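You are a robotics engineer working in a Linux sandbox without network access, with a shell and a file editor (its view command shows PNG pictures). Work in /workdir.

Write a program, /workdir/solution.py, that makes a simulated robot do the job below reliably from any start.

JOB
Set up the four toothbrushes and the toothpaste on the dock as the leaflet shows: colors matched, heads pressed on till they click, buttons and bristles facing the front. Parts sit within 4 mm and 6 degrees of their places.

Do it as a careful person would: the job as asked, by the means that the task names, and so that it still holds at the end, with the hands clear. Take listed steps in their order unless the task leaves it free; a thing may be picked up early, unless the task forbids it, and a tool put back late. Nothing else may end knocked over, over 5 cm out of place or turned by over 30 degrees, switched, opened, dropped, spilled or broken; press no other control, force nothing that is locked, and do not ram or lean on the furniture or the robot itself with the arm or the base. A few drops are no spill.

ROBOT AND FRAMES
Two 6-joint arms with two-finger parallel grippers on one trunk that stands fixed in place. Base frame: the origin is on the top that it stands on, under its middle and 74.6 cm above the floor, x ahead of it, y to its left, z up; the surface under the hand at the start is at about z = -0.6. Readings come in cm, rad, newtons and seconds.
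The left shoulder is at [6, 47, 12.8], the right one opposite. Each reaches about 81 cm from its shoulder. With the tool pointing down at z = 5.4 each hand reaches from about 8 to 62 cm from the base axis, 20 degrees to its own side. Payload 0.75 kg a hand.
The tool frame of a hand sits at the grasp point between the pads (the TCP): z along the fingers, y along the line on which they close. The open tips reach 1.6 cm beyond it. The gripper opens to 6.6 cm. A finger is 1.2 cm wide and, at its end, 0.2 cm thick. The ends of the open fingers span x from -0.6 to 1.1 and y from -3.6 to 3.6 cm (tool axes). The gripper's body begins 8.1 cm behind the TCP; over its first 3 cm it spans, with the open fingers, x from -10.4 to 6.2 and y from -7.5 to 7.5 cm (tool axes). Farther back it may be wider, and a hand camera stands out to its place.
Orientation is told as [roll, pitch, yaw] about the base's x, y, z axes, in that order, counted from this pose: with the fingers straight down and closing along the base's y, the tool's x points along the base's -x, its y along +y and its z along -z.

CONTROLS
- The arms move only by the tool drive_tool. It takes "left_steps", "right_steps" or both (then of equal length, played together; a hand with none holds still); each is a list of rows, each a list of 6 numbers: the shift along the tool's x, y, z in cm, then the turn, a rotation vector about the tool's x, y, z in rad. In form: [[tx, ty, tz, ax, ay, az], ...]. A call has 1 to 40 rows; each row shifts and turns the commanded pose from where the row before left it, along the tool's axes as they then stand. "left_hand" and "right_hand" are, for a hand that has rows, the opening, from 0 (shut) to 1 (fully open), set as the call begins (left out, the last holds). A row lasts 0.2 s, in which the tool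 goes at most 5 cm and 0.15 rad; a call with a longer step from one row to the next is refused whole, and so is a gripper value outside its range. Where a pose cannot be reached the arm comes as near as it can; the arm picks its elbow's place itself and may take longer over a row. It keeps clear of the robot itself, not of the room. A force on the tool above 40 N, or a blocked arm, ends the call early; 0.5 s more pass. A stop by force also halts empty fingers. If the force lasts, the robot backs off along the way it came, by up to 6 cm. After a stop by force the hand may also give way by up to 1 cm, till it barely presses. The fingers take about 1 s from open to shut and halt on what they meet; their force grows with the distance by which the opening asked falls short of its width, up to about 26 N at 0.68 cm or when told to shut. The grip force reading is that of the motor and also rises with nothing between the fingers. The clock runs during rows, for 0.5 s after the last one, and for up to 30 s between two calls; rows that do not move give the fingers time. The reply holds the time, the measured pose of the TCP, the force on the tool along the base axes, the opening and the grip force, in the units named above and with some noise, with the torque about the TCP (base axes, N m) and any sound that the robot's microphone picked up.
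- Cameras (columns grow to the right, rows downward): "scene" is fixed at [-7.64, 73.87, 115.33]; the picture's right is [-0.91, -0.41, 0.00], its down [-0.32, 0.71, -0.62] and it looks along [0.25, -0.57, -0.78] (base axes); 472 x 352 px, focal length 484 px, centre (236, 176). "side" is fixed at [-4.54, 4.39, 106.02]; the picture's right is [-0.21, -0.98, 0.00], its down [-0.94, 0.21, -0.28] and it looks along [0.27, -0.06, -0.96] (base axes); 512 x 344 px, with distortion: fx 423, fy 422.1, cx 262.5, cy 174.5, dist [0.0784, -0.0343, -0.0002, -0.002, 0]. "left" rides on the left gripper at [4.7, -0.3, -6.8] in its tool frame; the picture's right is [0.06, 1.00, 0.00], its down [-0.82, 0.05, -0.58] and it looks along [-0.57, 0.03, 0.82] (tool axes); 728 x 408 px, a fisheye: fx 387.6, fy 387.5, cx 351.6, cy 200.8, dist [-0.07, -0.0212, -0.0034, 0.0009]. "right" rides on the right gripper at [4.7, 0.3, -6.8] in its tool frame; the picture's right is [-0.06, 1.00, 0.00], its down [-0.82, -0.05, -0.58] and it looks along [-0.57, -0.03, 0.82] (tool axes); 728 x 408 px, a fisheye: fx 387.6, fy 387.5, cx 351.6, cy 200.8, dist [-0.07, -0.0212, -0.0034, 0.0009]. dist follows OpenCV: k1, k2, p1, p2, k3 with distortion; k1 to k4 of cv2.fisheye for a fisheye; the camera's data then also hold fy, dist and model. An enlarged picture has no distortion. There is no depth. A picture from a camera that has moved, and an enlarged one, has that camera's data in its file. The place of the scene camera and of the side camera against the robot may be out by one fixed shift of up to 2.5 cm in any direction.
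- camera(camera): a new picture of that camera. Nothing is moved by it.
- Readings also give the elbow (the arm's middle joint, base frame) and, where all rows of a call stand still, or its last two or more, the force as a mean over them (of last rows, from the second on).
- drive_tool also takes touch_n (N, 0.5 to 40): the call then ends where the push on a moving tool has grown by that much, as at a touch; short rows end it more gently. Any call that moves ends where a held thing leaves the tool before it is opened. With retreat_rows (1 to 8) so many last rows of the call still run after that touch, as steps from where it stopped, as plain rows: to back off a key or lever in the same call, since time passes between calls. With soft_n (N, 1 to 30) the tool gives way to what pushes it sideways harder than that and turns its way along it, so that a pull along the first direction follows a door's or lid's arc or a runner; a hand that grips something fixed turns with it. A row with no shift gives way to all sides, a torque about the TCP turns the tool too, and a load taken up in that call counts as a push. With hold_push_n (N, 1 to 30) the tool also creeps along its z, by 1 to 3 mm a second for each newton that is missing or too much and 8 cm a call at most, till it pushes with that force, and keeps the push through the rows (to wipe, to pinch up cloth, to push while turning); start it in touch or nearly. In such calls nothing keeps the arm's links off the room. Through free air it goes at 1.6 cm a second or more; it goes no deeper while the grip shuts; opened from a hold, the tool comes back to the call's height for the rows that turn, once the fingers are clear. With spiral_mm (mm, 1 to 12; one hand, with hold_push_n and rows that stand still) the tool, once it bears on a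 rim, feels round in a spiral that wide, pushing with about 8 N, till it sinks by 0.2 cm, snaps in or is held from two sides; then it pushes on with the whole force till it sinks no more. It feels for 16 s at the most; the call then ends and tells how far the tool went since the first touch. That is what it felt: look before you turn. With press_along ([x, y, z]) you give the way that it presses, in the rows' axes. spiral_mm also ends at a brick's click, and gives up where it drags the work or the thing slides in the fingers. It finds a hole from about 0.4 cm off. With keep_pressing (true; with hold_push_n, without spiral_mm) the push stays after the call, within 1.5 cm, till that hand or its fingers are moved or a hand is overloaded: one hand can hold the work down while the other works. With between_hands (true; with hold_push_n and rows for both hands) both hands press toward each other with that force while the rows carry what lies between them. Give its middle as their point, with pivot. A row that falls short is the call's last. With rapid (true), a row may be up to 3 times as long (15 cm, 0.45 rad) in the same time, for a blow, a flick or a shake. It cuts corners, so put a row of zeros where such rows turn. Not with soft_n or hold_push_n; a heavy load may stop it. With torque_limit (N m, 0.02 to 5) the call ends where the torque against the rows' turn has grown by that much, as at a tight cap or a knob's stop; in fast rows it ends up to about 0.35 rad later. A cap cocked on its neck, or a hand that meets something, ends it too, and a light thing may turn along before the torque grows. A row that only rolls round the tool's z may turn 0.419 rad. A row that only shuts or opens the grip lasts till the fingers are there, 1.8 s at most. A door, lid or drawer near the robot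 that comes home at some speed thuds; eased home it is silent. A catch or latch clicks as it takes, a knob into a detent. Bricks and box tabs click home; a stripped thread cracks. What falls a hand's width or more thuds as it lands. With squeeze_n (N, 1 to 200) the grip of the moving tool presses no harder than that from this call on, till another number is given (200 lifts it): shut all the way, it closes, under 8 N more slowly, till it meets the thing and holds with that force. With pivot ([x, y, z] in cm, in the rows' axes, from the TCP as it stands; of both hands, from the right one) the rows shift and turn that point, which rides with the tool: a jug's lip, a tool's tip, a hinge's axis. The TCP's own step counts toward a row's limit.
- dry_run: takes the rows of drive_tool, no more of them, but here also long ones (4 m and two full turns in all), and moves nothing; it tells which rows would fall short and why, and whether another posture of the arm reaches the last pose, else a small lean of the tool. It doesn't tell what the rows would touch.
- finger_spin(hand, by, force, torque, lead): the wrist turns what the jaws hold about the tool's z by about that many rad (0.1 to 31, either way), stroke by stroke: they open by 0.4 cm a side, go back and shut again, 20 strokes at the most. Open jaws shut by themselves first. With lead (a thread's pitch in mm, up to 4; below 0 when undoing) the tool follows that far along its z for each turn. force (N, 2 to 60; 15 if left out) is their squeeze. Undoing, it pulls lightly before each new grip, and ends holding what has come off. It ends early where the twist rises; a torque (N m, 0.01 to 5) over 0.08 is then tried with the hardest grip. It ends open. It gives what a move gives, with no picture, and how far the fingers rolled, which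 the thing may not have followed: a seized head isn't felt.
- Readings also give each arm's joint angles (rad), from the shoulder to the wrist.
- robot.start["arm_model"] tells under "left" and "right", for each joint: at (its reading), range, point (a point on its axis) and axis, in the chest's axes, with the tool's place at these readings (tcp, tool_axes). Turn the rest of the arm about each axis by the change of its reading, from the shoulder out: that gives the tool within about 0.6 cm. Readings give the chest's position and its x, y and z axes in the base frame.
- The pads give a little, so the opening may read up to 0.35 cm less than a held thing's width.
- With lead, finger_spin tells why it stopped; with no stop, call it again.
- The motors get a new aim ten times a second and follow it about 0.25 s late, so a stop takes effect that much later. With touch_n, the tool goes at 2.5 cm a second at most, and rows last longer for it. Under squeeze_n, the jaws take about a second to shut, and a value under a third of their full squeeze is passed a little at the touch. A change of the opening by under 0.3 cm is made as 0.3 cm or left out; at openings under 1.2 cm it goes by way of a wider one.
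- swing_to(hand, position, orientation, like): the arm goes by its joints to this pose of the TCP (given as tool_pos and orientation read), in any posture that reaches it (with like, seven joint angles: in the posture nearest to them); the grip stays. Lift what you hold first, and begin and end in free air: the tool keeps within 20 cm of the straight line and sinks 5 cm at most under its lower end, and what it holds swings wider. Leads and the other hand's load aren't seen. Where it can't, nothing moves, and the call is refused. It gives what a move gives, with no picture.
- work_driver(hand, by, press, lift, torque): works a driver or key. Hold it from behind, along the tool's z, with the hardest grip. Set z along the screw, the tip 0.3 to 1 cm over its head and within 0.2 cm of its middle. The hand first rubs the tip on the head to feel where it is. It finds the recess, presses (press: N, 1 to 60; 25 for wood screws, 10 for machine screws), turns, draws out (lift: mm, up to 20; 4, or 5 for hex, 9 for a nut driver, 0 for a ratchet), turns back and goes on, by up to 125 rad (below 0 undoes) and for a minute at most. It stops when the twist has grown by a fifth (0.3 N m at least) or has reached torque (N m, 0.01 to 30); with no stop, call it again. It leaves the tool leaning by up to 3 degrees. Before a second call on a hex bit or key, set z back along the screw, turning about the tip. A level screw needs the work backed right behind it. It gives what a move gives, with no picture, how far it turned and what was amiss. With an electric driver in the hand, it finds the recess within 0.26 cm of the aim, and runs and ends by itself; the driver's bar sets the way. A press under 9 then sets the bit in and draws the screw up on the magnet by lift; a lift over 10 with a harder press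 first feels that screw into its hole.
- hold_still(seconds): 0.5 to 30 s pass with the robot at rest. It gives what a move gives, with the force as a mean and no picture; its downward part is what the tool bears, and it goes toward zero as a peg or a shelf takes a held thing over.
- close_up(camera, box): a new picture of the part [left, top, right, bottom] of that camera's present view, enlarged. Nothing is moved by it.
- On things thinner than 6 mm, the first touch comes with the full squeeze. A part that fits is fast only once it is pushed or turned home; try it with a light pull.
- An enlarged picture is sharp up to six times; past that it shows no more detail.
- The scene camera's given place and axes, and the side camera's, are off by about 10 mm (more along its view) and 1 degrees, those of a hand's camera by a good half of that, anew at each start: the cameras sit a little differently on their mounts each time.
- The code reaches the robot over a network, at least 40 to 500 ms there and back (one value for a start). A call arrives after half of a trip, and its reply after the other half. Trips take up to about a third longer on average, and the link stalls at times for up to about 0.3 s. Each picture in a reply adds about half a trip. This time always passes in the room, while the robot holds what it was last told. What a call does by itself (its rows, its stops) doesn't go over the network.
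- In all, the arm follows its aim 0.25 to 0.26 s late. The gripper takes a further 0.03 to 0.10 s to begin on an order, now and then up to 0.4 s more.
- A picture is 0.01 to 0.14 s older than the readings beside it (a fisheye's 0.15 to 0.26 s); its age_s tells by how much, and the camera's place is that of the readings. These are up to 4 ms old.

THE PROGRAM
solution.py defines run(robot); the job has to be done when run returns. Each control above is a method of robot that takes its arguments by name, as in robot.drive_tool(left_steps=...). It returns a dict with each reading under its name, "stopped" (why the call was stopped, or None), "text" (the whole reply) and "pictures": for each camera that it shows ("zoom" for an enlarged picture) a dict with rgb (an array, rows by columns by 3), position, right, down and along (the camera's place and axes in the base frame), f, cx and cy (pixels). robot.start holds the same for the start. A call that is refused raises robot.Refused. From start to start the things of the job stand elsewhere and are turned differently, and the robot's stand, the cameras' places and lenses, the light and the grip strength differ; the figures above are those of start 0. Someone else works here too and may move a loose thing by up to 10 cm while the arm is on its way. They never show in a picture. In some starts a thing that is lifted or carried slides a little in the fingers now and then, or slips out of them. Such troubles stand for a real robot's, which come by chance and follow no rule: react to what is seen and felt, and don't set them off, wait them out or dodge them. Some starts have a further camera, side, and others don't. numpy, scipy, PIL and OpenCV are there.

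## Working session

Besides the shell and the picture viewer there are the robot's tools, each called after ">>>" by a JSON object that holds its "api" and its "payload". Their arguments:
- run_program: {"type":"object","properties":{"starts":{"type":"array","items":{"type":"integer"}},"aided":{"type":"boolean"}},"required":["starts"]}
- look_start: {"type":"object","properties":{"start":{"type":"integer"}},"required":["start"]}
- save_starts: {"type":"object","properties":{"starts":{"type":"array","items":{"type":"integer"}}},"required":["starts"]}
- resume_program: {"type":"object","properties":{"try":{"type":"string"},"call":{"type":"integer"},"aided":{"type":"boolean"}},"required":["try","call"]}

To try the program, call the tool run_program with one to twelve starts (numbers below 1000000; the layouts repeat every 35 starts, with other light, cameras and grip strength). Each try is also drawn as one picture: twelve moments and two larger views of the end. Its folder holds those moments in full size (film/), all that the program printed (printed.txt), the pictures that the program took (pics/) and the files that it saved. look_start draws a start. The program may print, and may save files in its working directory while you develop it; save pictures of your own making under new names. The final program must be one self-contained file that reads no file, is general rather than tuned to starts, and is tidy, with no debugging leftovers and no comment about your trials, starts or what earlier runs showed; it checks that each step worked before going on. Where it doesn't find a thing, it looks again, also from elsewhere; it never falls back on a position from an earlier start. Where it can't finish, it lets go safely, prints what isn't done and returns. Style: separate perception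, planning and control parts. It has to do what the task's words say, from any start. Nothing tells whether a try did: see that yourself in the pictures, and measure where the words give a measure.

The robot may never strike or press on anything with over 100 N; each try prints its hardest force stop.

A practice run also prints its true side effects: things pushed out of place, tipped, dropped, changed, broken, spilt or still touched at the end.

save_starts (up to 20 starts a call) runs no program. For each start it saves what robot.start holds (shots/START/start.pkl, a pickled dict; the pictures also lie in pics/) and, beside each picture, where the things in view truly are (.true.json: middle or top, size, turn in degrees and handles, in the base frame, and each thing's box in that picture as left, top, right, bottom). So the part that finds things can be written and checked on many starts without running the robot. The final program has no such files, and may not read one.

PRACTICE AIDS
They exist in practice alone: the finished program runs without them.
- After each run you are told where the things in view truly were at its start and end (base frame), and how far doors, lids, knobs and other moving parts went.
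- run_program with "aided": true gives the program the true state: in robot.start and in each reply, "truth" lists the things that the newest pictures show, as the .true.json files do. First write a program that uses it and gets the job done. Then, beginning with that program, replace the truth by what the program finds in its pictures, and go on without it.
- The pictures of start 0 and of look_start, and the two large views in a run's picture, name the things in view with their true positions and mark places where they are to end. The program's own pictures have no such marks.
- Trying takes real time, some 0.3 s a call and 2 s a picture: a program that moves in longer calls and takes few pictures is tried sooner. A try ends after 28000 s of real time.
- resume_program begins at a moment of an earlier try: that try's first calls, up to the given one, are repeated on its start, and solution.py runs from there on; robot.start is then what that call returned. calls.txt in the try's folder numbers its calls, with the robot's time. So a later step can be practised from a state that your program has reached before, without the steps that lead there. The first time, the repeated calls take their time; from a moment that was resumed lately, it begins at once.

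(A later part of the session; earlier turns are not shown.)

>>> {"api": "run_program", "payload": {"starts": [20,21,22,23,24,26,27,33], "aided": true}}

```text
start 20: the program ran to its end; ended at 2391 s after 1394 calls; force stops 2, the hardest at 40 N; side effects: none; picture: runs/042_start20/film.png
truly, at the start (base frame, cm): charging dock middle [35.5, 10.6, 1.9], turned -94.0 degrees; toothbrush handle middle [30.5, 40.2, 7.3], turned -126.0 degrees; marker ring middle [21.8, -21.8, 1.6], turned -92.0 degrees; head cover middle [48.3, 3.6, 4.0], turned -151.0 degrees; toothbrush handle middle [19.6, 21.9, 7.3], turned -130.0 degrees; marker ring middle [22.1, -10.8, 1.6], turned -92.0 degrees; head cover middle [44.0, -10.4, 4.0], turned -103.0 degrees; toothbrush handle middle [46.5, 27.9, 7.3], turned -97.0 degrees; marker ring middle [21.6, -27.3, 1.6], turned -92.0 degrees; head cover middle [39.5, -19.4, 4.0], turned -16.0 degrees; toothbrush handle middle [35.1, 33.3, 7.3], turned -130.0 degrees; marker ring middle [22.0, -16.3, 1.6], turned -92.0 degrees; head cover middle [21.1, -35.4, 4.0], turned -3.0 degrees; toothpaste dispenser middle [43.5, 46.2, 6.9], turned 54.0 degrees; brush head middle [15.7, -13.3, 1.4], turned 151.0 degrees; brush head middle [16.1, -27.1, 4.4], turned -92.0 degrees
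truly, at the end (base frame, cm): charging dock middle [35.5, 10.6, 1.9], turned -94.0 degrees; toothbrush handle middle [36.3, 23.0, 8.7], turned -94.0 degrees; marker ring middle [36.3, 23.0, 13.8], turned -95.0 degrees; head cover middle [35.1, 5.0, 18.3], turned -108.0 degrees; toothbrush handle middle [35.9, 17.1, 8.7], turned -95.0 degrees; marker ring middle [35.9, 17.0, 13.8], turned -28.0 degrees; head cover middle [36.3, 23.0, 18.3], turned -129.0 degrees; toothbrush handle middle [35.4, 11.1, 8.7], turned -94.0 degrees; marker ring middle [35.5, 11.1, 13.8], turned 134.0 degrees; head cover middle [35.9, 17.1, 18.3], turned -25.0 degrees; toothbrush handle middle [35.1, 5.0, 8.7], turned -93.0 degrees; marker ring middle [35.0, 5.0, 13.8], turned 133.0 degrees; head cover middle [35.5, 11.1, 18.3], turned 35.0 degrees; toothpaste dispenser middle [34.6, -1.5, 8.3], turned 10.0 degrees; brush head middle [36.3, 23.0, 17.9], turned -94.0 degrees; brush head middle [35.9, 17.1, 17.9], turned -93.0 degrees
Trying anew: the green ring has swung in the fingers
Trying anew: dropped orange ri
Trying anew: something near the blue head has moved
Trying anew: dropped orange he
Trying anew: the blue head has swung in the fingers
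Trying anew: the left arm was stopped: stopped in row 5 (left hand): the force on the tool passed its limit at 40 N (the readings are from after the stop); the commanded pose is now the measured one
Trying anew: the left arm was stopped: stopped in row 21 (left hand): the force on the tool passed its limit at 40 N (the readings are from after the stop); the commanded pose is now the measured one
Trying anew: no posture serves
Trying anew: the left arm cannot go straight there
Trying anew: dropped clear cov
Trying anew: the clear cover has moved
Trying anew: the clear cover did not go home
Trying anew: the clear cover did not go home
END

start 21: the program ran to its end; ended at 2392 s after 1284 calls; force stops 0; side effects: none; picture: runs/042_start21/film.png
truly, at the start (base frame, cm): charging dock middle [23.6, 2.2, 1.6], turned -127.0 degrees; toothbrush handle middle [17.5, 27.9, 7.0], turned -111.0 degrees; marker ring middle [27.4, -29.0, 1.3], turned -91.0 degrees; head cover middle [39.8, -20.0, 3.7], turned -64.0 degrees; toothbrush handle middle [20.7, 22.3, 7.0], turned -107.0 degrees; marker ring middle [27.6, -18.1, 1.3], turned -91.0 degrees; head cover middle [40.2, -27.1, 3.7], turned -106.0 degrees; toothbrush handle middle [31.0, 34.2, 7.0], turned -99.0 degrees; marker ring middle [27.3, -34.5, 1.3], turned -91.0 degrees; head cover middle [22.0, -50.7, 3.7], turned -90.0 degrees; toothbrush handle middle [33.7, 27.9, 7.0], turned -57.0 degrees; marker ring middle [27.5, -23.5, 1.3], turned -91.0 degrees; head cover middle [40.0, -47.4, 3.7], turned 167.0 degrees; toothpaste dispenser middle [41.0, 18.1, 6.6], turned -106.0 degrees; brush head middle [22.0, -23.4, 4.1], turned -91.0 degrees; brush head middle [22.9, -37.8,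 0.8], turned 156.0 degrees
truly, at the end (base frame, cm): charging dock middle [23.6, 2.2, 1.6], turned -127.0 degrees; toothbrush handle middle [31.0, 12.2, 8.4], turned -127.0 degrees; marker ring middle [31.1, 12.2, 13.5], turned -156.0 degrees; head cover middle [31.1, 12.2, 18.0], turned -171.0 degrees; toothbrush handle middle [27.5, 7.5, 8.4], turned -125.0 degrees; marker ring middle [27.5, 7.5, 13.5], turned -137.0 degrees; head cover middle [27.5, 7.4, 18.0], turned 170.0 degrees; toothbrush handle middle [23.9, 2.7, 8.4], turned -126.0 degrees; marker ring middle [23.8, 2.7, 13.5], turned -77.0 degrees; head cover middle [20.3, -2.2, 18.0], turned 58.0 degrees; toothbrush handle middle [20.3, -2.2, 8.4], turned -127.0 degrees; marker ring middle [20.3, -2.2, 13.5], turned -71.0 degrees; head cover middle [23.9, 2.7, 18.0], turned 105.0 degrees; toothpaste dispenser middle [16.3, -7.5, 8.0], turned 110.0 degrees; brush head middle [31.0, 12.2, 17.7], turned -126.0 degrees; brush head middle [27.5, 7.5, 17.6], turned -123.0 degrees
Trying anew: dropped blue hand
Trying anew: dropped orange ri
Trying anew: dropped orange he
Trying anew: the clear cover did not go home
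Trying anew: the clear cover did not go home
Trying anew: the clear cover did not go home
Trying anew: the clear cover has moved
Trying anew: dropped clear cov
Trying anew: the clear cover did not go home
Trying anew: the clear cover did not go home
Trying anew: the clear cover did not go home
Trying anew: dropped clear cov
Trying anew: dropped teal toot
END

start 22: the program ran to its end; ended at 2302 s after 1109 calls; force stops 8, the hardest at 58 N; side effects: none; picture: runs/042_start22/film.png
truly, at the start (base frame, cm): charging dock middle [33.4, -0.8, 1.9], turned -90.0 degrees; toothbrush handle middle [23.5, 29.9, 7.3], turned -103.0 degrees; marker ring middle [33.5, -33.2, 1.6], turned -91.0 degrees; head cover middle [43.7, -13.7, 4.0], turned 145.0 degrees; toothbrush handle middle [18.1, 11.0, 7.3], turned -81.0 degrees; marker ring middle [33.7, -22.2, 1.6], turned -91.0 degrees; head cover middle [15.1, -1.6, 4.0], turned -22.0 degrees; toothbrush handle middle [36.5, 35.9, 7.3], turned -100.0 degrees; marker ring middle [33.4, -38.6, 1.6], turned -91.0 degrees; head cover middle [48.6, -32.9, 4.0], turned 72.0 degrees; toothbrush handle middle [24.4, 19.5, 7.3], turned -114.0 degrees; marker ring middle [33.6, -27.7, 1.6], turned -91.0 degrees; head cover middle [15.3, -21.0, 4.0], turned 132.0 degrees; toothpaste dispenser middle [20.8, -2.8, 6.9], turned 14.0 degrees; brush head middle [28.1, -27.6, 4.4], turned -91.0 degrees; brush head middle [25.2, -50.1, 0.6], turned -78.0 degrees
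truly, at the end (base frame, cm): charging dock middle [33.4, -0.8, 1.9], turned -90.0 degrees; toothbrush handle middle [33.4, 11.7, 8.7], turned -90.0 degrees; marker ring middle [33.4, 11.6, 13.8], turned -174.0 degrees; head cover middle [43.7, -13.7, 4.0], turned 145.0 degrees; toothbrush handle middle [33.4, 5.7, 8.7], turned -90.0 degrees; marker ring middle [33.3, 5.7, 13.8], turned -172.0 degrees; head cover middle [15.1, -1.6, 4.0], turned -22.0 degrees; toothbrush handle middle [33.4, -0.3, 8.7], turned -89.0 degrees; marker ring middle [33.4, -0.2, 13.8], turned -151.0 degrees; head cover middle [48.6, -32.9, 4.0], turned 72.0 degrees; toothbrush handle middle [33.4, -6.3, 8.7], turned -87.0 degrees; marker ring middle [33.4, -6.2, 13.8], turned -110.0 degrees; head cover middle [15.3, -21.0, 4.0], turned 132.0 degrees; toothpaste dispenser middle [20.8, -2.8, 6.9], turned 14.0 degrees; brush head middle [33.4, 11.7, 18.0], turned -91.0 degrees; brush head middle [39.9, 10.6, 1.3], turned 81.0 degrees
Trying anew: dropped blue hand
Trying anew: the left arm was stopped: stopped in row 7 (left hand): the held thing left the tool; the commanded pose is now the measured one
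Trying anew: dropped blue ring
Trying anew: the right arm was stopped: stopped in row 1 (right hand): the force on the tool passed its limit at 56 N (the readings are from after the stop); the commanded pose is now the measured one
Trying anew: the right arm was stopped: stopped in row 1 (right hand): the force on the tool passed its limit at 50 N (the readings are from after the stop); the commanded pose is now the measured one
Trying anew: the right arm was stopped: stopped in row 1 (right hand): the force on the tool passed its limit at 58 N (the readings are from after the stop); the commanded pose is now the measured one
Trying anew: the right arm was stopped: stopped in row 1 (right hand): the force on the tool passed its limit at 54 N (the readings are from after the stop); the commanded pose is now the measured one
Trying anew: the right arm was stopped: stopped in row 1 (right hand): the force on the tool passed its limit at 55 N (the readings are from after the stop); the commanded pose is now the measured one
Trying anew: the right arm was stopped: stopped in row 14 (right hand): the force on the tool passed its limit at 50 N (the readings are from after the stop); the commanded pose is now the measured one
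Trying anew: the right arm was stopped: stopped in row 1 (right hand): the force on the tool passed its limit at 49 N (the readings are from after the stop); the commanded pose is now the measured one
Trying anew: the right arm was stopped: stopped in row 1 (right hand): the force on the tool passed its limit at 53 N (the readings are from after the stop); the commanded pose is now the measured one
_step
    self.advance(part)
    ~~~~~~~~~~~~^^^^^^
  File "solution.py", line 2184, in advance
    self.search()
    ~~~~~~~~~~~^^
  File "solution.py", line 1767, in search
    raise Stuck('not found: ' + ', '.join(thing.name for thing in scene.uncertain()))
<run_path>.Stuck: not found: pink head

start 23: the program ran to its end; ended at 2004 s after 804 calls; force stops 0; side effects: none; picture: runs/042_start23/film.png
truly, at the start (base frame, cm): charging dock middle [37.1, 3.0, 1.3], turned 96.0 degrees; toothbrush handle middle [33.2, 24.0, 6.7], turned -56.0 degrees; marker ring middle [33.6, -34.0, 0.9], turned -105.0 degrees; head cover middle [14.5, -8.9, 3.4], turned -179.0 degrees; toothbrush handle middle [21.7, 22.7, 6.7], turned -118.0 degrees; marker ring middle [36.5, -23.4, 0.9], turned -105.0 degrees; head cover middle [17.7, -14.7, 3.4], turned -37.0 degrees; toothbrush handle middle [25.5, 32.5, 6.7], turned -76.0 degrees; marker ring middle [32.2, -39.4, 0.9], turned -105.0 degrees; head cover middle [48.4, -14.2, 3.4], turned -104.0 degrees; toothbrush handle middle [35.1, 33.8, 6.7], turned -102.0 degrees; marker ring middle [35.0, -28.7, 0.9], turned -105.0 degrees; head cover middle [52.0, -20.0, 3.4], turned 61.0 degrees; toothpaste dispenser middle [46.3, 17.5, 6.3], turned -3.0 degrees; brush head middle [29.7, -27.3, 3.8],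 turned -105.0 degrees; brush head middle [28.9, -35.9, 0.7], turned 51.0 degrees
truly, at the end (base frame, cm): charging dock middle [37.1, 3.0, 1.3], turned 96.0 degrees; toothbrush handle middle [38.5, -9.4, 8.1], turned 98.0 degrees; marker ring middle [33.6, -34.0, 0.9], turned -105.0 degrees; head cover middle [14.5, -8.9, 3.4], turned -179.0 degrees; toothbrush handle middle [37.8, -3.5, 8.1], turned 96.0 degrees; marker ring middle [36.5, -23.9, 1.1], turned -102.0 degrees; head cover middle [17.7, -14.7, 3.4], turned -37.0 degrees; toothbrush handle middle [37.2, 2.5, 8.1], turned 97.0 degrees; marker ring middle [37.2, 2.4, 13.1], turned -128.0 degrees; head cover middle [48.4, -14.2, 3.4], turned -104.0 degrees; toothbrush handle middle [36.5, 8.4, 8.1], turned 96.0 degrees; marker ring middle [36.5, 8.4, 13.1], turned -159.0 degrees; head cover middle [52.0, -20.0, 3.4], turned 61.0 degrees; toothpaste dispenser middle [46.3, 17.5, 6.3], turned -3.0 degrees; brush head middle [29.7, -27.3, 3.8], turned -105.0 degrees; brush head middle [28.9, -35.9, 0.7], turned 51.0 degrees
Trying anew: dropped pink hand
Trying anew: dropped pink ring
_step
    self.advance(part)
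    ~~~~~~~~~~~~^^^^^^
  File "solution.py", line 2184, in advance
    self.search()
    ~~~~~~~~~~~^^
  File "solution.py", line 1767, in search
    raise Stuck('not found: ' + ', '.join(thing.name for thing in scene.uncertain()))
<run_path>.Stuck: not found: pink ring

start 24: the program ran to its end; ended at 2343 s after 1450 calls; force stops 0; side effects: none; picture: runs/042_start24/film.png
truly, at the start (base frame, cm): charging dock middle [37.2, 5.9, 1.5], turned -94.0 degrees; toothbrush handle middle [34.5, 41.7, 6.9], turned -130.0 degrees; marker ring middle [30.5, -26.5, 1.1], turned -97.0 degrees; head cover middle [52.6, -20.5, 3.6], turned 32.0 degrees; toothbrush handle middle [19.2, 24.9, 6.9], turned -118.0 degrees; marker ring middle [31.9, -15.6, 1.1], turned -97.0 degrees; head cover middle [44.9, -29.9, 3.6], turned -87.0 degrees; toothbrush handle middle [30.8, 33.9, 6.9], turned -84.0 degrees; marker ring middle [29.8, -31.9, 1.1], turned -97.0 degrees; head cover middle [11.5, -16.0, 3.6], turned -144.0 degrees; toothbrush handle middle [40.5, 26.2, 6.9], turned -70.0 degrees; marker ring middle [31.2, -21.0, 1.1], turned -97.0 degrees; head cover middle [47.0, -6.5, 3.6], turned -68.0 degrees; toothpaste dispenser middle [47.6, 33.6, 6.5], turned 166.0 degrees; brush head middle [25.8, -20.3, 4.0], turned -97.0 degrees; brush head middle [22.9, -31.0, 0.7], turned 117.0 degrees
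truly, at the end (base frame, cm): charging dock middle [37.2, 5.9, 1.5], turned -94.0 degrees; toothbrush handle middle [38.2, 18.4, 8.3], turned -93.0 degrees; marker ring middle [38.2, 18.4, 13.3], turned -32.0 degrees; head cover middle [36.9, 0.3, 17.9], turned 151.0 degrees; toothbrush handle middle [37.7, 12.4, 8.3], turned -95.0 degrees; marker ring middle [37.6, 12.5, 13.3], turned -14.0 degrees; head cover middle [37.3, 6.5, 17.9], turned 120.0 degrees; toothbrush handle middle [37.3, 6.4, 8.3], turned -94.0 degrees; marker ring middle [37.3, 6.4, 13.3], turned -161.0 degrees; head cover middle [37.7, 12.4, 17.9], turned -39.0 degrees; toothbrush handle middle [36.8, 0.4, 8.3], turned -94.0 degrees; marker ring middle [36.8, 0.3, 13.3], turned -142.0 degrees; head cover middle [38.2, 18.3, 17.9], turned 166.0 degrees; toothpaste dispenser middle [36.3, -6.3, 7.9], turned -141.0 degrees; brush head middle [38.2, 18.4, 17.5], turned -94.0 degrees; brush head middle [37.7, 12.4, 17.5], turned -96.0 degrees
Trying anew: dropped pink hand
Trying anew: the left arm was stopped: stopped in row 20 (left hand): the held thing left the tool; the commanded pose is now the measured one
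Trying anew: dropped orange he
Trying anew: dropped clear cov
Trying anew: the right arm was stopped: stopped in row 6 (right hand): the held thing left the tool; the commanded pose is now the measured one
Trying anew: the right arm was stopped: stopped in row 8 (right hand): the held thing left the tool; the commanded pose is now the measured one
Trying anew: dropped clear cov
Trying anew: dropped teal toot
END

start 26: the program ran to its end; ended at 2592 s after 1288 calls; force stops 0; side effects: none; picture: runs/042_start26/film.png
truly, at the start (base frame, cm): charging dock middle [29.3, 13.1, 1.3], turned 90.0 degrees; toothbrush handle middle [23.3, 42.1, 6.7], turned -62.0 degrees; marker ring middle [30.8, -27.1, 0.9], turned -90.0 degrees; head cover middle [49.6, -1.2, 3.4], turned -116.0 degrees; toothbrush handle middle [19.6, 27.2, 6.7], turned -130.0 degrees; marker ring middle [30.8, -16.1, 0.9], turned -90.0 degrees; head cover middle [14.9, 10.9, 3.4], turned 89.0 degrees; toothbrush handle middle [45.1, 33.6, 6.7], turned -118.0 degrees; marker ring middle [30.8, -32.6, 0.9], turned -90.0 degrees; head cover middle [11.4, -14.3, 3.4], turned 77.0 degrees; toothbrush handle middle [50.4, 29.6, 6.7], turned -65.0 degrees; marker ring middle [30.8, -21.6, 0.9], turned -90.0 degrees; head cover middle [49.3, -22.7, 3.4], turned 51.0 degrees; toothpaste dispenser middle [45.7, 9.0, 6.3], turned 13.0 degrees; brush head middle [25.3, -21.6, 3.8], turned -90.0 degrees; brush head middle [25.8, -30.9, 0.7], turned -132.0 degrees
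truly, at the end (base frame, cm): charging dock middle [29.3, 13.1, 1.3], turned 90.0 degrees; toothbrush handle middle [29.3, 0.6, 8.1], turned 90.0 degrees; marker ring middle [29.4, 0.6, 13.1], turned 47.0 degrees; head cover middle [29.2, 18.7, 17.7], turned 58.0 degrees; toothbrush handle middle [29.3, 6.6, 8.1], turned 90.0 degrees; marker ring middle [29.4, 6.6, 13.1], turned 164.0 degrees; head cover middle [29.3, 0.6, 17.7], turned -83.0 degrees; toothbrush handle middle [29.3, 12.6, 8.1], turned 88.0 degrees; marker ring middle [29.3, 12.6, 13.1], turned -161.0 degrees; head cover middle [29.2, 12.7, 17.7], turned 65.0 degrees; toothbrush handle middle [29.2, 18.7, 8.1], turned 92.0 degrees; marker ring middle [29.3, 18.6, 13.1], turned -139.0 degrees; head cover middle [29.4, 6.6, 17.7], turned -53.0 degrees; toothpaste dispenser middle [29.2, 25.4, 7.7], turned -17.0 degrees; brush head middle [29.3, 0.6, 17.3], turned 90.0 degrees; brush head middle [29.3, 6.6, 17.3], turned 91.0 degrees
Trying anew: dropped blue hand
Trying anew: dropped blue ring
Trying anew: the blue ring does not go on
Trying anew: something near the orange head has moved
Trying anew: the left arm cannot go straight there
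Trying anew: the right arm was stopped: out of reach
Trying anew: the right arm cannot go straight there
Trying anew: dropped clear cov
END

start 27: the program ran to its end; ended at 1435 s after 688 calls; force stops 0; side effects: none; picture: runs/042_start27/film.png
truly, at the start (base frame, cm): charging dock middle [28.8, -1.7, 1.5], turned 103.0 degrees; toothbrush handle middle [19.4, 26.4, 6.9], turned -92.0 degrees; marker ring middle [38.3, -32.8, 1.1], turned -75.0 degrees; head cover middle [60.0, -20.1, 3.6], turned -33.0 degrees; toothbrush handle middle [9.1, 19.5, 6.9], turned -56.0 degrees; marker ring middle [35.5, -22.1, 1.1], turned -75.0 degrees; head cover middle [14.1, -4.9, 3.6], turned 4.0 degrees; toothbrush handle middle [19.8, 32.4, 6.9], turned -80.0 degrees; marker ring middle [39.7, -38.1, 1.1], turned -75.0 degrees; head cover middle [40.5, 2.1, 3.6], turned 151.0 degrees; toothbrush handle middle [26.1, 28.5, 6.9], turned -55.0 degrees; marker ring middle [36.9, -27.5, 1.1], turned -75.0 degrees; head cover middle [45.9, -49.6, 3.6], turned -108.0 degrees; toothpaste dispenser middle [36.9, 23.9, 6.5], turned 17.0 degrees; brush head middle [30.5, -24.7, 0.9], turned -137.0 degrees; brush head middle [34.4, -39.5, 4.0], turned -75.0 degrees
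truly, at the end (base frame, cm): charging dock middle [28.8, -1.7, 1.5], turned 103.0 degrees; toothbrush handle middle [31.6, -13.8, 8.3], turned 103.0 degrees; marker ring middle [37.9, -33.1, 1.3], turned -73.0 degrees; head cover middle [60.0, -20.1, 3.6], turned -33.0 degrees; toothbrush handle middle [30.3, -8.0, 8.3], turned 104.0 degrees; marker ring middle [30.3, -8.1, 13.3], turned -111.0 degrees; head cover middle [14.1, -4.9, 3.6], turned 4.0 degrees; toothbrush handle middle [29.0, -2.1, 8.3], turned 103.0 degrees; marker ring middle [28.9, -2.1, 13.3], turned -92.0 degrees; head cover middle [40.5, 2.1, 3.6], turned 151.0 degrees; toothbrush handle middle [27.6, 3.7, 8.3], turned 104.0 degrees; marker ring middle [27.5, 3.7, 13.3], turned 169.0 degrees; head cover middle [45.9, -49.6, 3.6], turned -108.0 degrees; toothpaste dispenser middle [36.9, 23.9, 6.5], turned 17.0 degrees; brush head middle [30.5, -24.7, 0.9], turned -137.0 degrees; brush head middle [34.4, -39.5, 4.0], turned -75.0 degrees
Trying anew: dropped orange ha
Trying anew: dropped blue ring
_step
    self.advance(part)
    ~~~~~~~~~~~~^^^^^^
  File "solution.py", line 2184, in advance
    self.search()
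    ~~~~~~~~~~~^^
  File "solution.py", line 1767, in search
    raise Stuck('not found: ' + ', '.join(thing.name for thing in scene.uncertain()))
<run_path>.Stuck: not found: blue ring

start 33: the program ran to its end; ended at 2465 s after 1212 calls; force stops 0; side effects: none; picture: runs/042_start33/film.png
truly, at the start (base frame, cm): charging dock middle [34.6, 4.0, 1.1], turned -95.0 degrees; toothbrush handle middle [17.6, 28.4, 6.5], turned -67.0 degrees; marker ring middle [28.7, -35.7, 0.8], turned -102.0 degrees; head cover middle [44.5, -11.3, 3.2], turned 100.0 degrees; toothbrush handle middle [22.3, 17.6, 6.5], turned -82.0 degrees; marker ring middle [31.1, -24.9, 0.8], turned -102.0 degrees; head cover middle [20.1, -3.5, 3.2], turned 165.0 degrees; toothbrush handle middle [30.8, 36.0, 6.5], turned -122.0 degrees; marker ring middle [27.6, -41.1, 0.8], turned -102.0 degrees; head cover middle [10.2, -8.3, 3.2], turned 9.0 degrees; toothbrush handle middle [28.1, 24.8, 6.5], turned -127.0 degrees; marker ring middle [29.9, -30.3, 0.8], turned -102.0 degrees; head cover middle [50.1, -34.9, 3.2], turned -17.0 degrees; toothpaste dispenser middle [51.5, 27.9, 6.1], turned -157.0 degrees; brush head middle [25.1, -20.5, 0.2], turned 171.0 degrees; brush head middle [22.0, -38.2, 0.5], turned -129.0 degrees
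truly, at the end (base frame, cm): charging dock middle [34.6, 4.0, 1.1], turned -95.0 degrees; toothbrush handle middle [35.6, 16.5, 7.9], turned -94.0 degrees; marker ring middle [35.6, 16.4, 13.0], turned -167.0 degrees; head cover middle [34.2, -1.4, 17.5], turned -1.0 degrees; toothbrush handle middle [35.1, 10.5, 7.9], turned -96.0 degrees; marker ring middle [35.1, 10.5, 13.0], turned 31.0 degrees; head cover middle [35.6, 16.5, 17.5], turned -136.0 degrees; toothbrush handle middle [34.6, 4.5, 7.9], turned -95.0 degrees; marker ring middle [34.6, 4.5, 13.0], turned -99.0 degrees; head cover middle [35.2, 10.6, 17.5], turned 18.0 degrees; toothbrush handle middle [34.1, -1.5, 7.9], turned -95.0 degrees; marker ring middle [34.1, -1.5, 13.0], turned 70.0 degrees; head cover middle [34.6, 4.5, 17.5], turned -126.0 degrees; toothpaste dispenser middle [33.6, -8.1, 7.5], turned -52.0 degrees; brush head middle [35.6, 16.5, 17.1], turned -95.0 degrees; brush head middle [35.1, 10.5, 17.1], turned -96.0 degrees
Trying anew: dropped pink hand
Trying anew: dropped pink head
Trying anew: the fingers missed the pink head
Trying anew: the clear cover is not where it was
Trying anew: dropped clear cov
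Trying anew: dropped clear cov
END
```

```bash
cd /workdir; ls; wc -l src/*.py; ls runs | tail -20; cat dev/lg.sh
```

```text
dev
pics
runs
shots
solution.py
src
start0
view
   133 src/00_geometry.py
    80 src/05_arm.py
   145 src/10_shapes.py
   239 src/15_models.py
   104 src/20_view.py
    92 src/30_fit.py
    79 src/35_search.py
   119 src/37_detect.py
    47 src/38_spin.py
    72 src/39_calibration.py
   124 src/50_paths.py
   173 src/55_grasps.py
   196 src/70_control.py
   312 src/80_job.py
   347 src/90_job.py
  2262 total
039_start9
040_start10
040_start11
040_start14
040_start16
040_start17
040_start18
040_start19
040_start30
040_start32
040_start8
041_start8
042_start20
042_start21
042_start22
042_start23
042_start24
042_start26
042_start27
042_start33
#!/bin/bash
# lg.sh run from to [exclude regex]
awk -v a=$2 -v b=$3 '$1>=a && $1<=b' /workdir/runs/$1/log.txt | grep -Ev "short|from|shut|ODD|front|CHECKP|${4:-zzzz}" | awk '{$2="";$3="";print}' | sed -E 's/([0-9]\.[0-9]{2})[0-9]+/\1/g; s/\[ /[/g; s/ \]/]/g; s/ +/ /g; s/(\b)0\./\1./g' | cut -c1-150
```

```bash
cd /workdir; cat src/90_job.py
```

```text
# ======================================================================================
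# The job
# ======================================================================================

class Job(Cell):
    """Takes, places, turns and presses the parts."""

    SQUARE = 2 * DEG

    def spaces_for(self, part):
        handling = HANDLING[part.shape]
        return {side: self.space(arm, hand_balls(handling.opening, handling.width), [part])
                for side, arm in self.arms.items()}

    def route(self, part, stopovers=4):
        return Route(part.shape, self.spaces_for(part), np.array([part.goal] + free_spots(self.scene, stopovers)))

    def take(self, arm, part, tool):
        """Close the fingers on a part, after a last look from close by."""
        handling, planned, middle = HANDLING[part.shape], part.pose, part.middle
        if abs(arm.width - handling.opening) > 0.3:
            arm.grip(handling.opening)
        self.travel(arm, arm.true.angles(tool @ shift(BACK_OFF)))
        if not self.refit(arm.look(around(part.corners, 0.5)), part, 0.25) or norm(part.middle - middle) > 0.8:
            raise Setback(f'the {part.name} has moved')
        tool = part.pose @ inverse(planned) @ tool
        try:
            self.close_in(arm, tool)
            arm.grip(0, squeeze_n=handling.squeeze)
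            LOG('  shut', arm.width, arm.reply[arm.side + '_grasp_force'])
            if abs(arm.width - handling.width) > 0.6:
                raise Setback(f'the fingers missed the {part.name}')
        except Setback:
            part.fumbles.append(apply(tool, TIPS[None]))
            arm.grip(handling.opening)
            arm.slide(tool @ shift(BACK_OFF))
            raise
        arm.load, arm.in_hand = part, centred(inverse(arm.tool) @ part.pose)
        arm.stance, arm.hitches = part.shape.stance(part.pose), 0
        part.held, part.pose = True, None

    def close_in(self, arm, tool):
        """Bring the open fingers round a part, without leaning on whatever they may meet."""
        def miss():
            return apply(tool - arm.tool, PINCH[None])[0]

        arm.slide(tool, pace=0.3)
        if norm(miss()) > 0.9:
            raise Setback('something is in the way of the fingers')
        if norm(miss()) > 0.18 and -miss()[2] < arm.give(9):
            arm.come_again(tool[:3, :3] @ BACK_OFF / 2, np.clip(miss(), -0.3, 0.3))
        if norm(miss()) > 0.35 or -miss()[2] > arm.give(9):
            arm.slide(up(0.05) @ arm.tool)
        LOG('  at', to_twist(inverse(tool) @ arm.tool))

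    def check_hold(self, arm, points=np.zeros((0, 3))):
        """See how the load sits in the fingers; return the view, which also shows the points."""
        part = arm.load
        for margin in (0.5, 3):
            if arm.width < 0.3:
                raise Setback(f'the {part.name} has slipped out')
            view = arm.look(np.vstack([around(apply(arm.load_pose, part.shape.corners), margin), points]))
            fit = fit_in_hand(view, part.shape, arm.tool, arm.in_hand, self.scene.screens())
            LOG('  hold', fit.score, fit.shown, arm.width, to_twist(inverse(arm.tool @ shift(PINCH)) @ fit.pose @ inverse(arm.in_hand) @ shift(PINCH)), DEV.compare(part, fit.pose))
            SHOW('hold', view, (part.shape, fit.pose))
            if fit.score > (0.5 if margin < 1 else 0.4) and fit.shown > 0.1:
                arm.in_hand = inverse(arm.tool) @ fit.pose
                return view
        raise Setback(f'the {part.name} does not sit well in the fingers')

    def check_seat(self, arm, slack):
        """See the load and as much as shows of its seat in one picture, so that the arm's errors drop out."""
        part = arm.load
        return self.fit_seat(self.check_hold(arm, around(part.mouth, 5 if part.support.shape is DOCK else 0.6)), part, slack)

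    def release(self, arm, pose):
        """Let go of the load, which should come to rest in the given pose; back off and see whether it did."""
        part = arm.load
        arm.load, part.held, part.pose = None, False, pose
        arm.grip(HANDLING[part.shape].opening)
        arm.slide(arm.tool @ shift(BACK_OFF))
        if part.shape is COVER and part.sits(2):
            self.look_on_seat(part)
            return
        view = arm.look(around(part.corners, 2))
        if part.support.shape is HANDLE and part.sits(2):
            self.refit(view, part.support, 0.15)
        if not self.refit(view, part, 0.2) and part.pose is not None:
            self.examine(part)

    def pick(self, part):
        self.examine(part)
        if part.shape in FRONTS and not part.front_known:
            self.find_front(part)
        if part.shape is COVER and tilt_of(part.pose) > 1:
            self.find_open_end(part)
        if self.scene.missing():
            raise Setback(f'something near the {part.name} has moved')
        plan = None
        for stopovers in (0, 4):
            route = self.route(part, stopovers)
            with suppress(Setback):
                plan = route.pick(part, self.scene.ground, anyhow=stopovers > 0)
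                if plan[0] < 6.5:
                    break
        if plan is None:
            raise Setback(f'the {part.name} cannot be taken where it is')
        arm, tool = self.arms[plan[1]], plan[2]
        LOG('PICK', part.name, *plan[:2], len(route.poses), 'pitch', np.arcsin(-tool[2, 2]) / DEG, tool[:3, 3], arm.true.angles(tool))
        self.take(arm, part, tool)
        part.clicked = False
        on_brush = arm.load_pose[2, 3] > HANDLE_SHOULDER
        arm.slide(up(HANDLING[part.shape].rise + 1.5 if on_brush else 3.5) @ arm.tool, pace=0.3)
        self.check_hold(arm)
        return arm, route

    def put(self, arm, route, aside=False):
        """Bring the load to its seat, or else to the best spot on the table."""
        stances = [arm.stance, *(shift(on_axis([0, 1.5, 4])) @ arm.load.shape.stance(arm.load_pose))]
        at_goal, target = route.place(arm.side, arm.in_hand, stances, self.scene.ground, aside)
        LOG('PUT', arm.load.name, at_goal, yaw_of(inverse(arm.load.goal) @ target) / DEG, 'hold', (inverse(arm.in_hand) @ shift(PINCH))[2, 3], 'flipped' * int(arm.in_hand[0, 2] > 0), np.arcsin(-arm.in_hand[2, 2]) / DEG, arm.true.angles(target @ inverse(arm.in_hand)))
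        if at_goal:
            target = self.seat(arm, turn(2, yaw_of(target)))
        else:
            self.travel(arm, arm.true.angles(up(2) @ target @ inverse(arm.in_hand)))
            with suppress(Setback):
                self.check_hold(arm)
            arm.slide(up(0.6) @ target @ inverse(arm.in_hand), pace=0.15)
            arm.glide(UPWARD * (target - arm.load_pose)[2, 3])
        self.release(arm, target)

    def seat(self, arm, attitude):
        """Lower the load onto its seat; return its pose there."""
        part, handling = arm.load, HANDLING[arm.load.shape]
        hover, (above, through) = handling.rise + 2, handling.gate

        def tool_for(height):
            return shift(part.over_seat(height)) @ attitude @ inverse(arm.in_hand)

        self.sight(part.support, part.mouth, near=arm.true.angles(tool_for(hover)))
        if not self.check_seat(arm, 0.25):
            self.examine(part.support)
        self.travel(arm, arm.true.angles(tool_for(hover)))
        self.check_hold(arm)
        safe_height = arm.tool[2, 3]
        try:
            # The camera is least sure of distances, so further tries are spread along its line of sight.
            ahead = unit((arm.load_pose - arm.true.camera(arm.q))[:3, 3] * LEVEL)
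            # A cover passes the bristles best when it is a little toward the front.
            middle = -0.16 * part.goal[:3, 1] * (part.shape is COVER)
            for distance in (0, 0.12, -0.12, 0.24, -0.24):
                if tilt_of(arm.load_pose) > 8 * DEG:
                    raise Setback(f'the {part.name} has swung in the fingers')
                aside = middle + ahead * distance + RANDOM.normal(0, 0.07, 3) * LEVEL * (part.setbacks > 0)
                arm.slide(*shift(aside) @ [tool_for(above + 1.5), tool_for(above)], pace=0.2)
                self.line_up(arm, above, aside)
                if self.lower(arm, through, 0.22):
                    break
            else:
                raise Setback(f'the {part.name} does not go on')
            for height in handling.halts:
                arrived = self.lower(arm, height + 0.05, 0.4, centring=part.shape is COVER)
                if part.shape is COVER and 5 * DEG < tilt_of(arm.load_pose) < 16 * DEG:
                    arm.slide(tool_for(max(height, (arm.load_pose - part.goal)[2, 3])), pace=0.2)
                if not arrived:
                    raise Setback(f'the {part.name} did not go home')
                if part.shape is COVER:
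                    self.line_up(arm, height, leeway=2.2)
        except Setback:
            rise = max(safe_height - arm.tool[2, 3], part.over_seat(hover)[2] - arm.load_pose[2, 3])
            arm.slide(up(rise) @ arm.tool, pace=0.3)
            raise
        return shift(part.over_seat(handling.halts[-1])) @ attitude

    def line_up(self, arm, height, aside=0, leeway=1.0):
        """Come down to a height over the seat again and again, till the load's foot is seen right there."""
        for allowed, share in ((0.05, 0.9), (0.06, 0.7), (0.08, 0.6), (0.12, 0.6), (np.inf, 0)):
            self.check_seat(arm, 0.1)
            miss = arm.load.over_seat(height) + aside - arm.load_pose[:3, 3]
            LOG('  over', miss, aside)
            if norm(miss * [1, 1, 0.6]) > 1:
                raise Setback(f'the {arm.load.name} has slid in the fingers')
            if norm(miss * [1, 1, 0.12]) < leeway * allowed:
                return
            arm.come_again(2.6 * UPWARD, share * miss * [1, 1, 0.7])

    def lower(self, arm, height, allowed, centring=False):
        """Go on down till the load is at a height over its seat; return whether it fell short by less than allowed."""
        target = arm.load.over_seat(height)
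        for _ in range(2):
            way = target - arm.load_pose[:3, 3]
            arm.glide(way * [centring, centring, way[2] < 0])
            self.check_hold(arm)
            LOG('  down', height, (arm.load_pose - arm.load.goal)[:3, 3], 'tilt %.1f' % (tilt_of(arm.load_pose) / DEG), arm.reply[arm.side + '_force'])
            shortfall = arm.load_pose[2, 3] - target[2]
            if not allowed < shortfall < max(1.6 * allowed, arm.give(7)):  # so much may be due to the joints' friction
                break
        return shortfall < allowed

    def twist(self, part, grip=None):
        """Turn a part on its seat toward the front, taking hold of it or else of `grip`, which is fast on it.

        A loose head that is square with its handle is pressed on."""
        angle = -yaw_of(part.offset) if part.front_known or abs(yaw_of(part.offset)) > 0.5 else 1.0
        part = grip or part
        loose = part.shape is HEAD and not part.clicked
        ready = loose and abs(angle) < 2 * self.SQUARE + 0.3 * DEG * part.tries
        # A head rubs on its shaft, so it is eased up; if it is wedged there, a push keeps the handle from turning.
        rise = 0 if ready or not loose else 0.12 if part.offset[2, 3] > 1.2 else -0.3
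        side, tool, stroke = plan_twist(self.spaces_for(part), part, angle)
        arm = self.arms[side]
        LOG('TWIST', part.name, side, angle / DEG, stroke / DEG, 'rise', rise, 'z', part.offset[2, 3], 'pitch', np.arcsin(-tool[2, 2]) / DEG, arm.true.angles(tool))
        self.take(arm, part, tool)
        pose = shift(arm.load_pose[:3, 3]) @ turn(2, yaw_of(arm.load_pose))
        arc = up(rise) @ pose @ turn(2, np.linspace(0, stroke, 2 + int(abs(stroke) / 0.15))) @ inverse(arm.in_hand)
        try:
            arm.slide(*arc, pace=0.6)
            LOG('  turned', to_twist(inverse(pose @ turn(2, stroke)) @ arm.load_pose))
            if ready:
                self.press(arm, arc[-1])
        finally:
            pose[2, 3] = part.goal[2, 3] if part.clicked else arm.load_pose[2, 3]
            self.release(arm, pose @ turn(2, yaw_of(inverse(pose) @ arm.load_pose)))

    def press(self, arm, tool):
        """Press the held head down harder and harder, till it clicks."""
        for force in (6, 12, 16, 20, 23, 26, 29, 32, 35):
            arm.bear_down(up(arm.tool[2, 3] - tool[2, 3]) @ tool, force)
            LOG('  press', force, to_twist(shift(-tool[:3, 3]) @ arm.tool @ inverse(tool) @ shift(tool[:3, 3])), arm.reply[arm.side + '_force'], arm.width, arm.reply.get('heard'))
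            if arm.load.clicked or arm.tool[2, 3] < tool[2, 3] - 2:
                break
        arm.bear_down(arm.tool, 0)

    def advance(self, part):
        """Do the next thing that a part needs."""
        holder = self.holder
        if holder and holder.width < 0.3:
            holder.load.lose(holder.tool[:3, 3])
            holder.load = None
        elif self.scene.uncertain():
            self.search()
        elif holder:
            holder.hitches += 1
            self.put(holder, self.route(holder.load), aside=holder.hitches > 2)
        elif not part.sits(1.8 * (part.shape is HEAD)):
            self.put(*self.pick(part))
        elif part.shape is HANDLE:
            self.square_handle(part)
        elif part.shape is HEAD:
            self.fasten_head(part)
        else:
            part.done = True

    def is_square(self, handle, leeway=1.0):
        return handle.sits() and handle.front_known and abs(yaw_of(handle.offset)) < leeway * self.SQUARE

    def square_handle(self, handle):
        self.find_front(handle)
        handle.done = self.is_square(handle, 1 + handle.tries / 20)
        head = next(part for part in self.scene.parts if part.support is handle and part.shape is HEAD)
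        if not handle.done and head.clicked and handle.setbacks % 2:  # a handle may be hemmed in by its neighbours
            self.twist(handle, grip=head)
            head.done = False
        elif not handle.done:
            self.twist(handle)

    def fasten_head(self, head):
        handle = head.support
        self.find_front(handle)
        self.find_front(head)
        LOG('  skew', yaw_of(head.offset) / DEG, 'handle', yaw_of(handle.offset) / DEG, head.front_known, handle.front_known, 'z', head.offset[2, 3])
        if head.clicked or (head.tries > 10 and head.sits() and abs(yaw_of(head.offset)) < 0.1):
            # The two now turn as one, so they share what angle is left between them.
            skew = yaw_of(head.offset) * (head.front_known and abs(yaw_of(head.offset)) < 0.15)
            handle.seat = shift(handle.seat[:3, 3]) @ turn(2, -0.4 * skew)
            head.done, handle.done = True, self.is_square(handle)
        else:
            self.twist(head if handle.front_known else handle)

    def do_step(self, parts):
        """Seat the parts of one of the leaflet's steps, the one with the longest way first."""
        places = [part.middle for part in parts if part.pose is not None]
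        queue = [part for part in parts if not part.done]
        if not self.scene.missing():
            queue.sort(key=lambda part: -norm(part.goal[:3, 3] - np.mean(places, 0)))
        while queue:
            part = queue[0]
            part.tries += 1
            if part.tries > 40:
                raise Stuck(f'the {part.name} could not be seated')
            try:
                self.advance(part)
            except Setback as setback:
                print(f'Trying anew: {setback}')
                LOG('SETBACK', setback)
                part.setbacks += 1
                if not part.held:
                    queue.append(queue.pop(0))
            if part.done:
                LOG('DONE', part.name, to_twist(part.offset), DEV.save(self, part.name))
                queue.remove(part)

    def inspect(self):
        """Look over the finished work; what does not pass has to be done again."""
        handles, _, _, covers, pastes = self.scene.steps
        for parts, look in ((handles, self.find_front), (covers, self.look_on_seat), (pastes, self.examine)):
            for part in parts:
                if not self.scene.missing():
                    with suppress(Setback):
                        look(part)
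                    part.done = self.is_square(part, 1.6) if part.shape is HANDLE else part.sits()
                    LOG('INSPECT', part.name, part.done, part.sits(9) and to_twist(part.offset))

    def open_steps(self):
        return [parts for parts in self.scene.steps if not all(part.done for part in parts)]

    def do_all(self):
        """Take the leaflet's steps in their order, till the work passes inspection."""
        for _ in range(4):
            while self.open_steps():
                self.do_step(self.open_steps()[0])
            self.inspect()
            if not self.open_steps():
                return

    def withdraw(self):
        """Set down what is still held, and take both hands away."""
        for _ in range(3):
            with suppress(Setback):
                if self.holder:
                    self.put(self.holder, self.route(self.holder.load), aside=True)
                for arm in self.arms.values():
                    self.park(arm)


def run(robot):
    job = Job(robot)
    try:
        job.wake()
        job.search(job.calibrate())
        job.do_all()
    except (Setback, Stuck) as trouble:
        print(f'Giving up: {trouble}')
    finally:
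        job.withdraw()
    left = [part.name for part in job.scene.parts if not part.done]
    print('Not done: ' + ', '.join(left) if left else 'All parts are in their places.')
```

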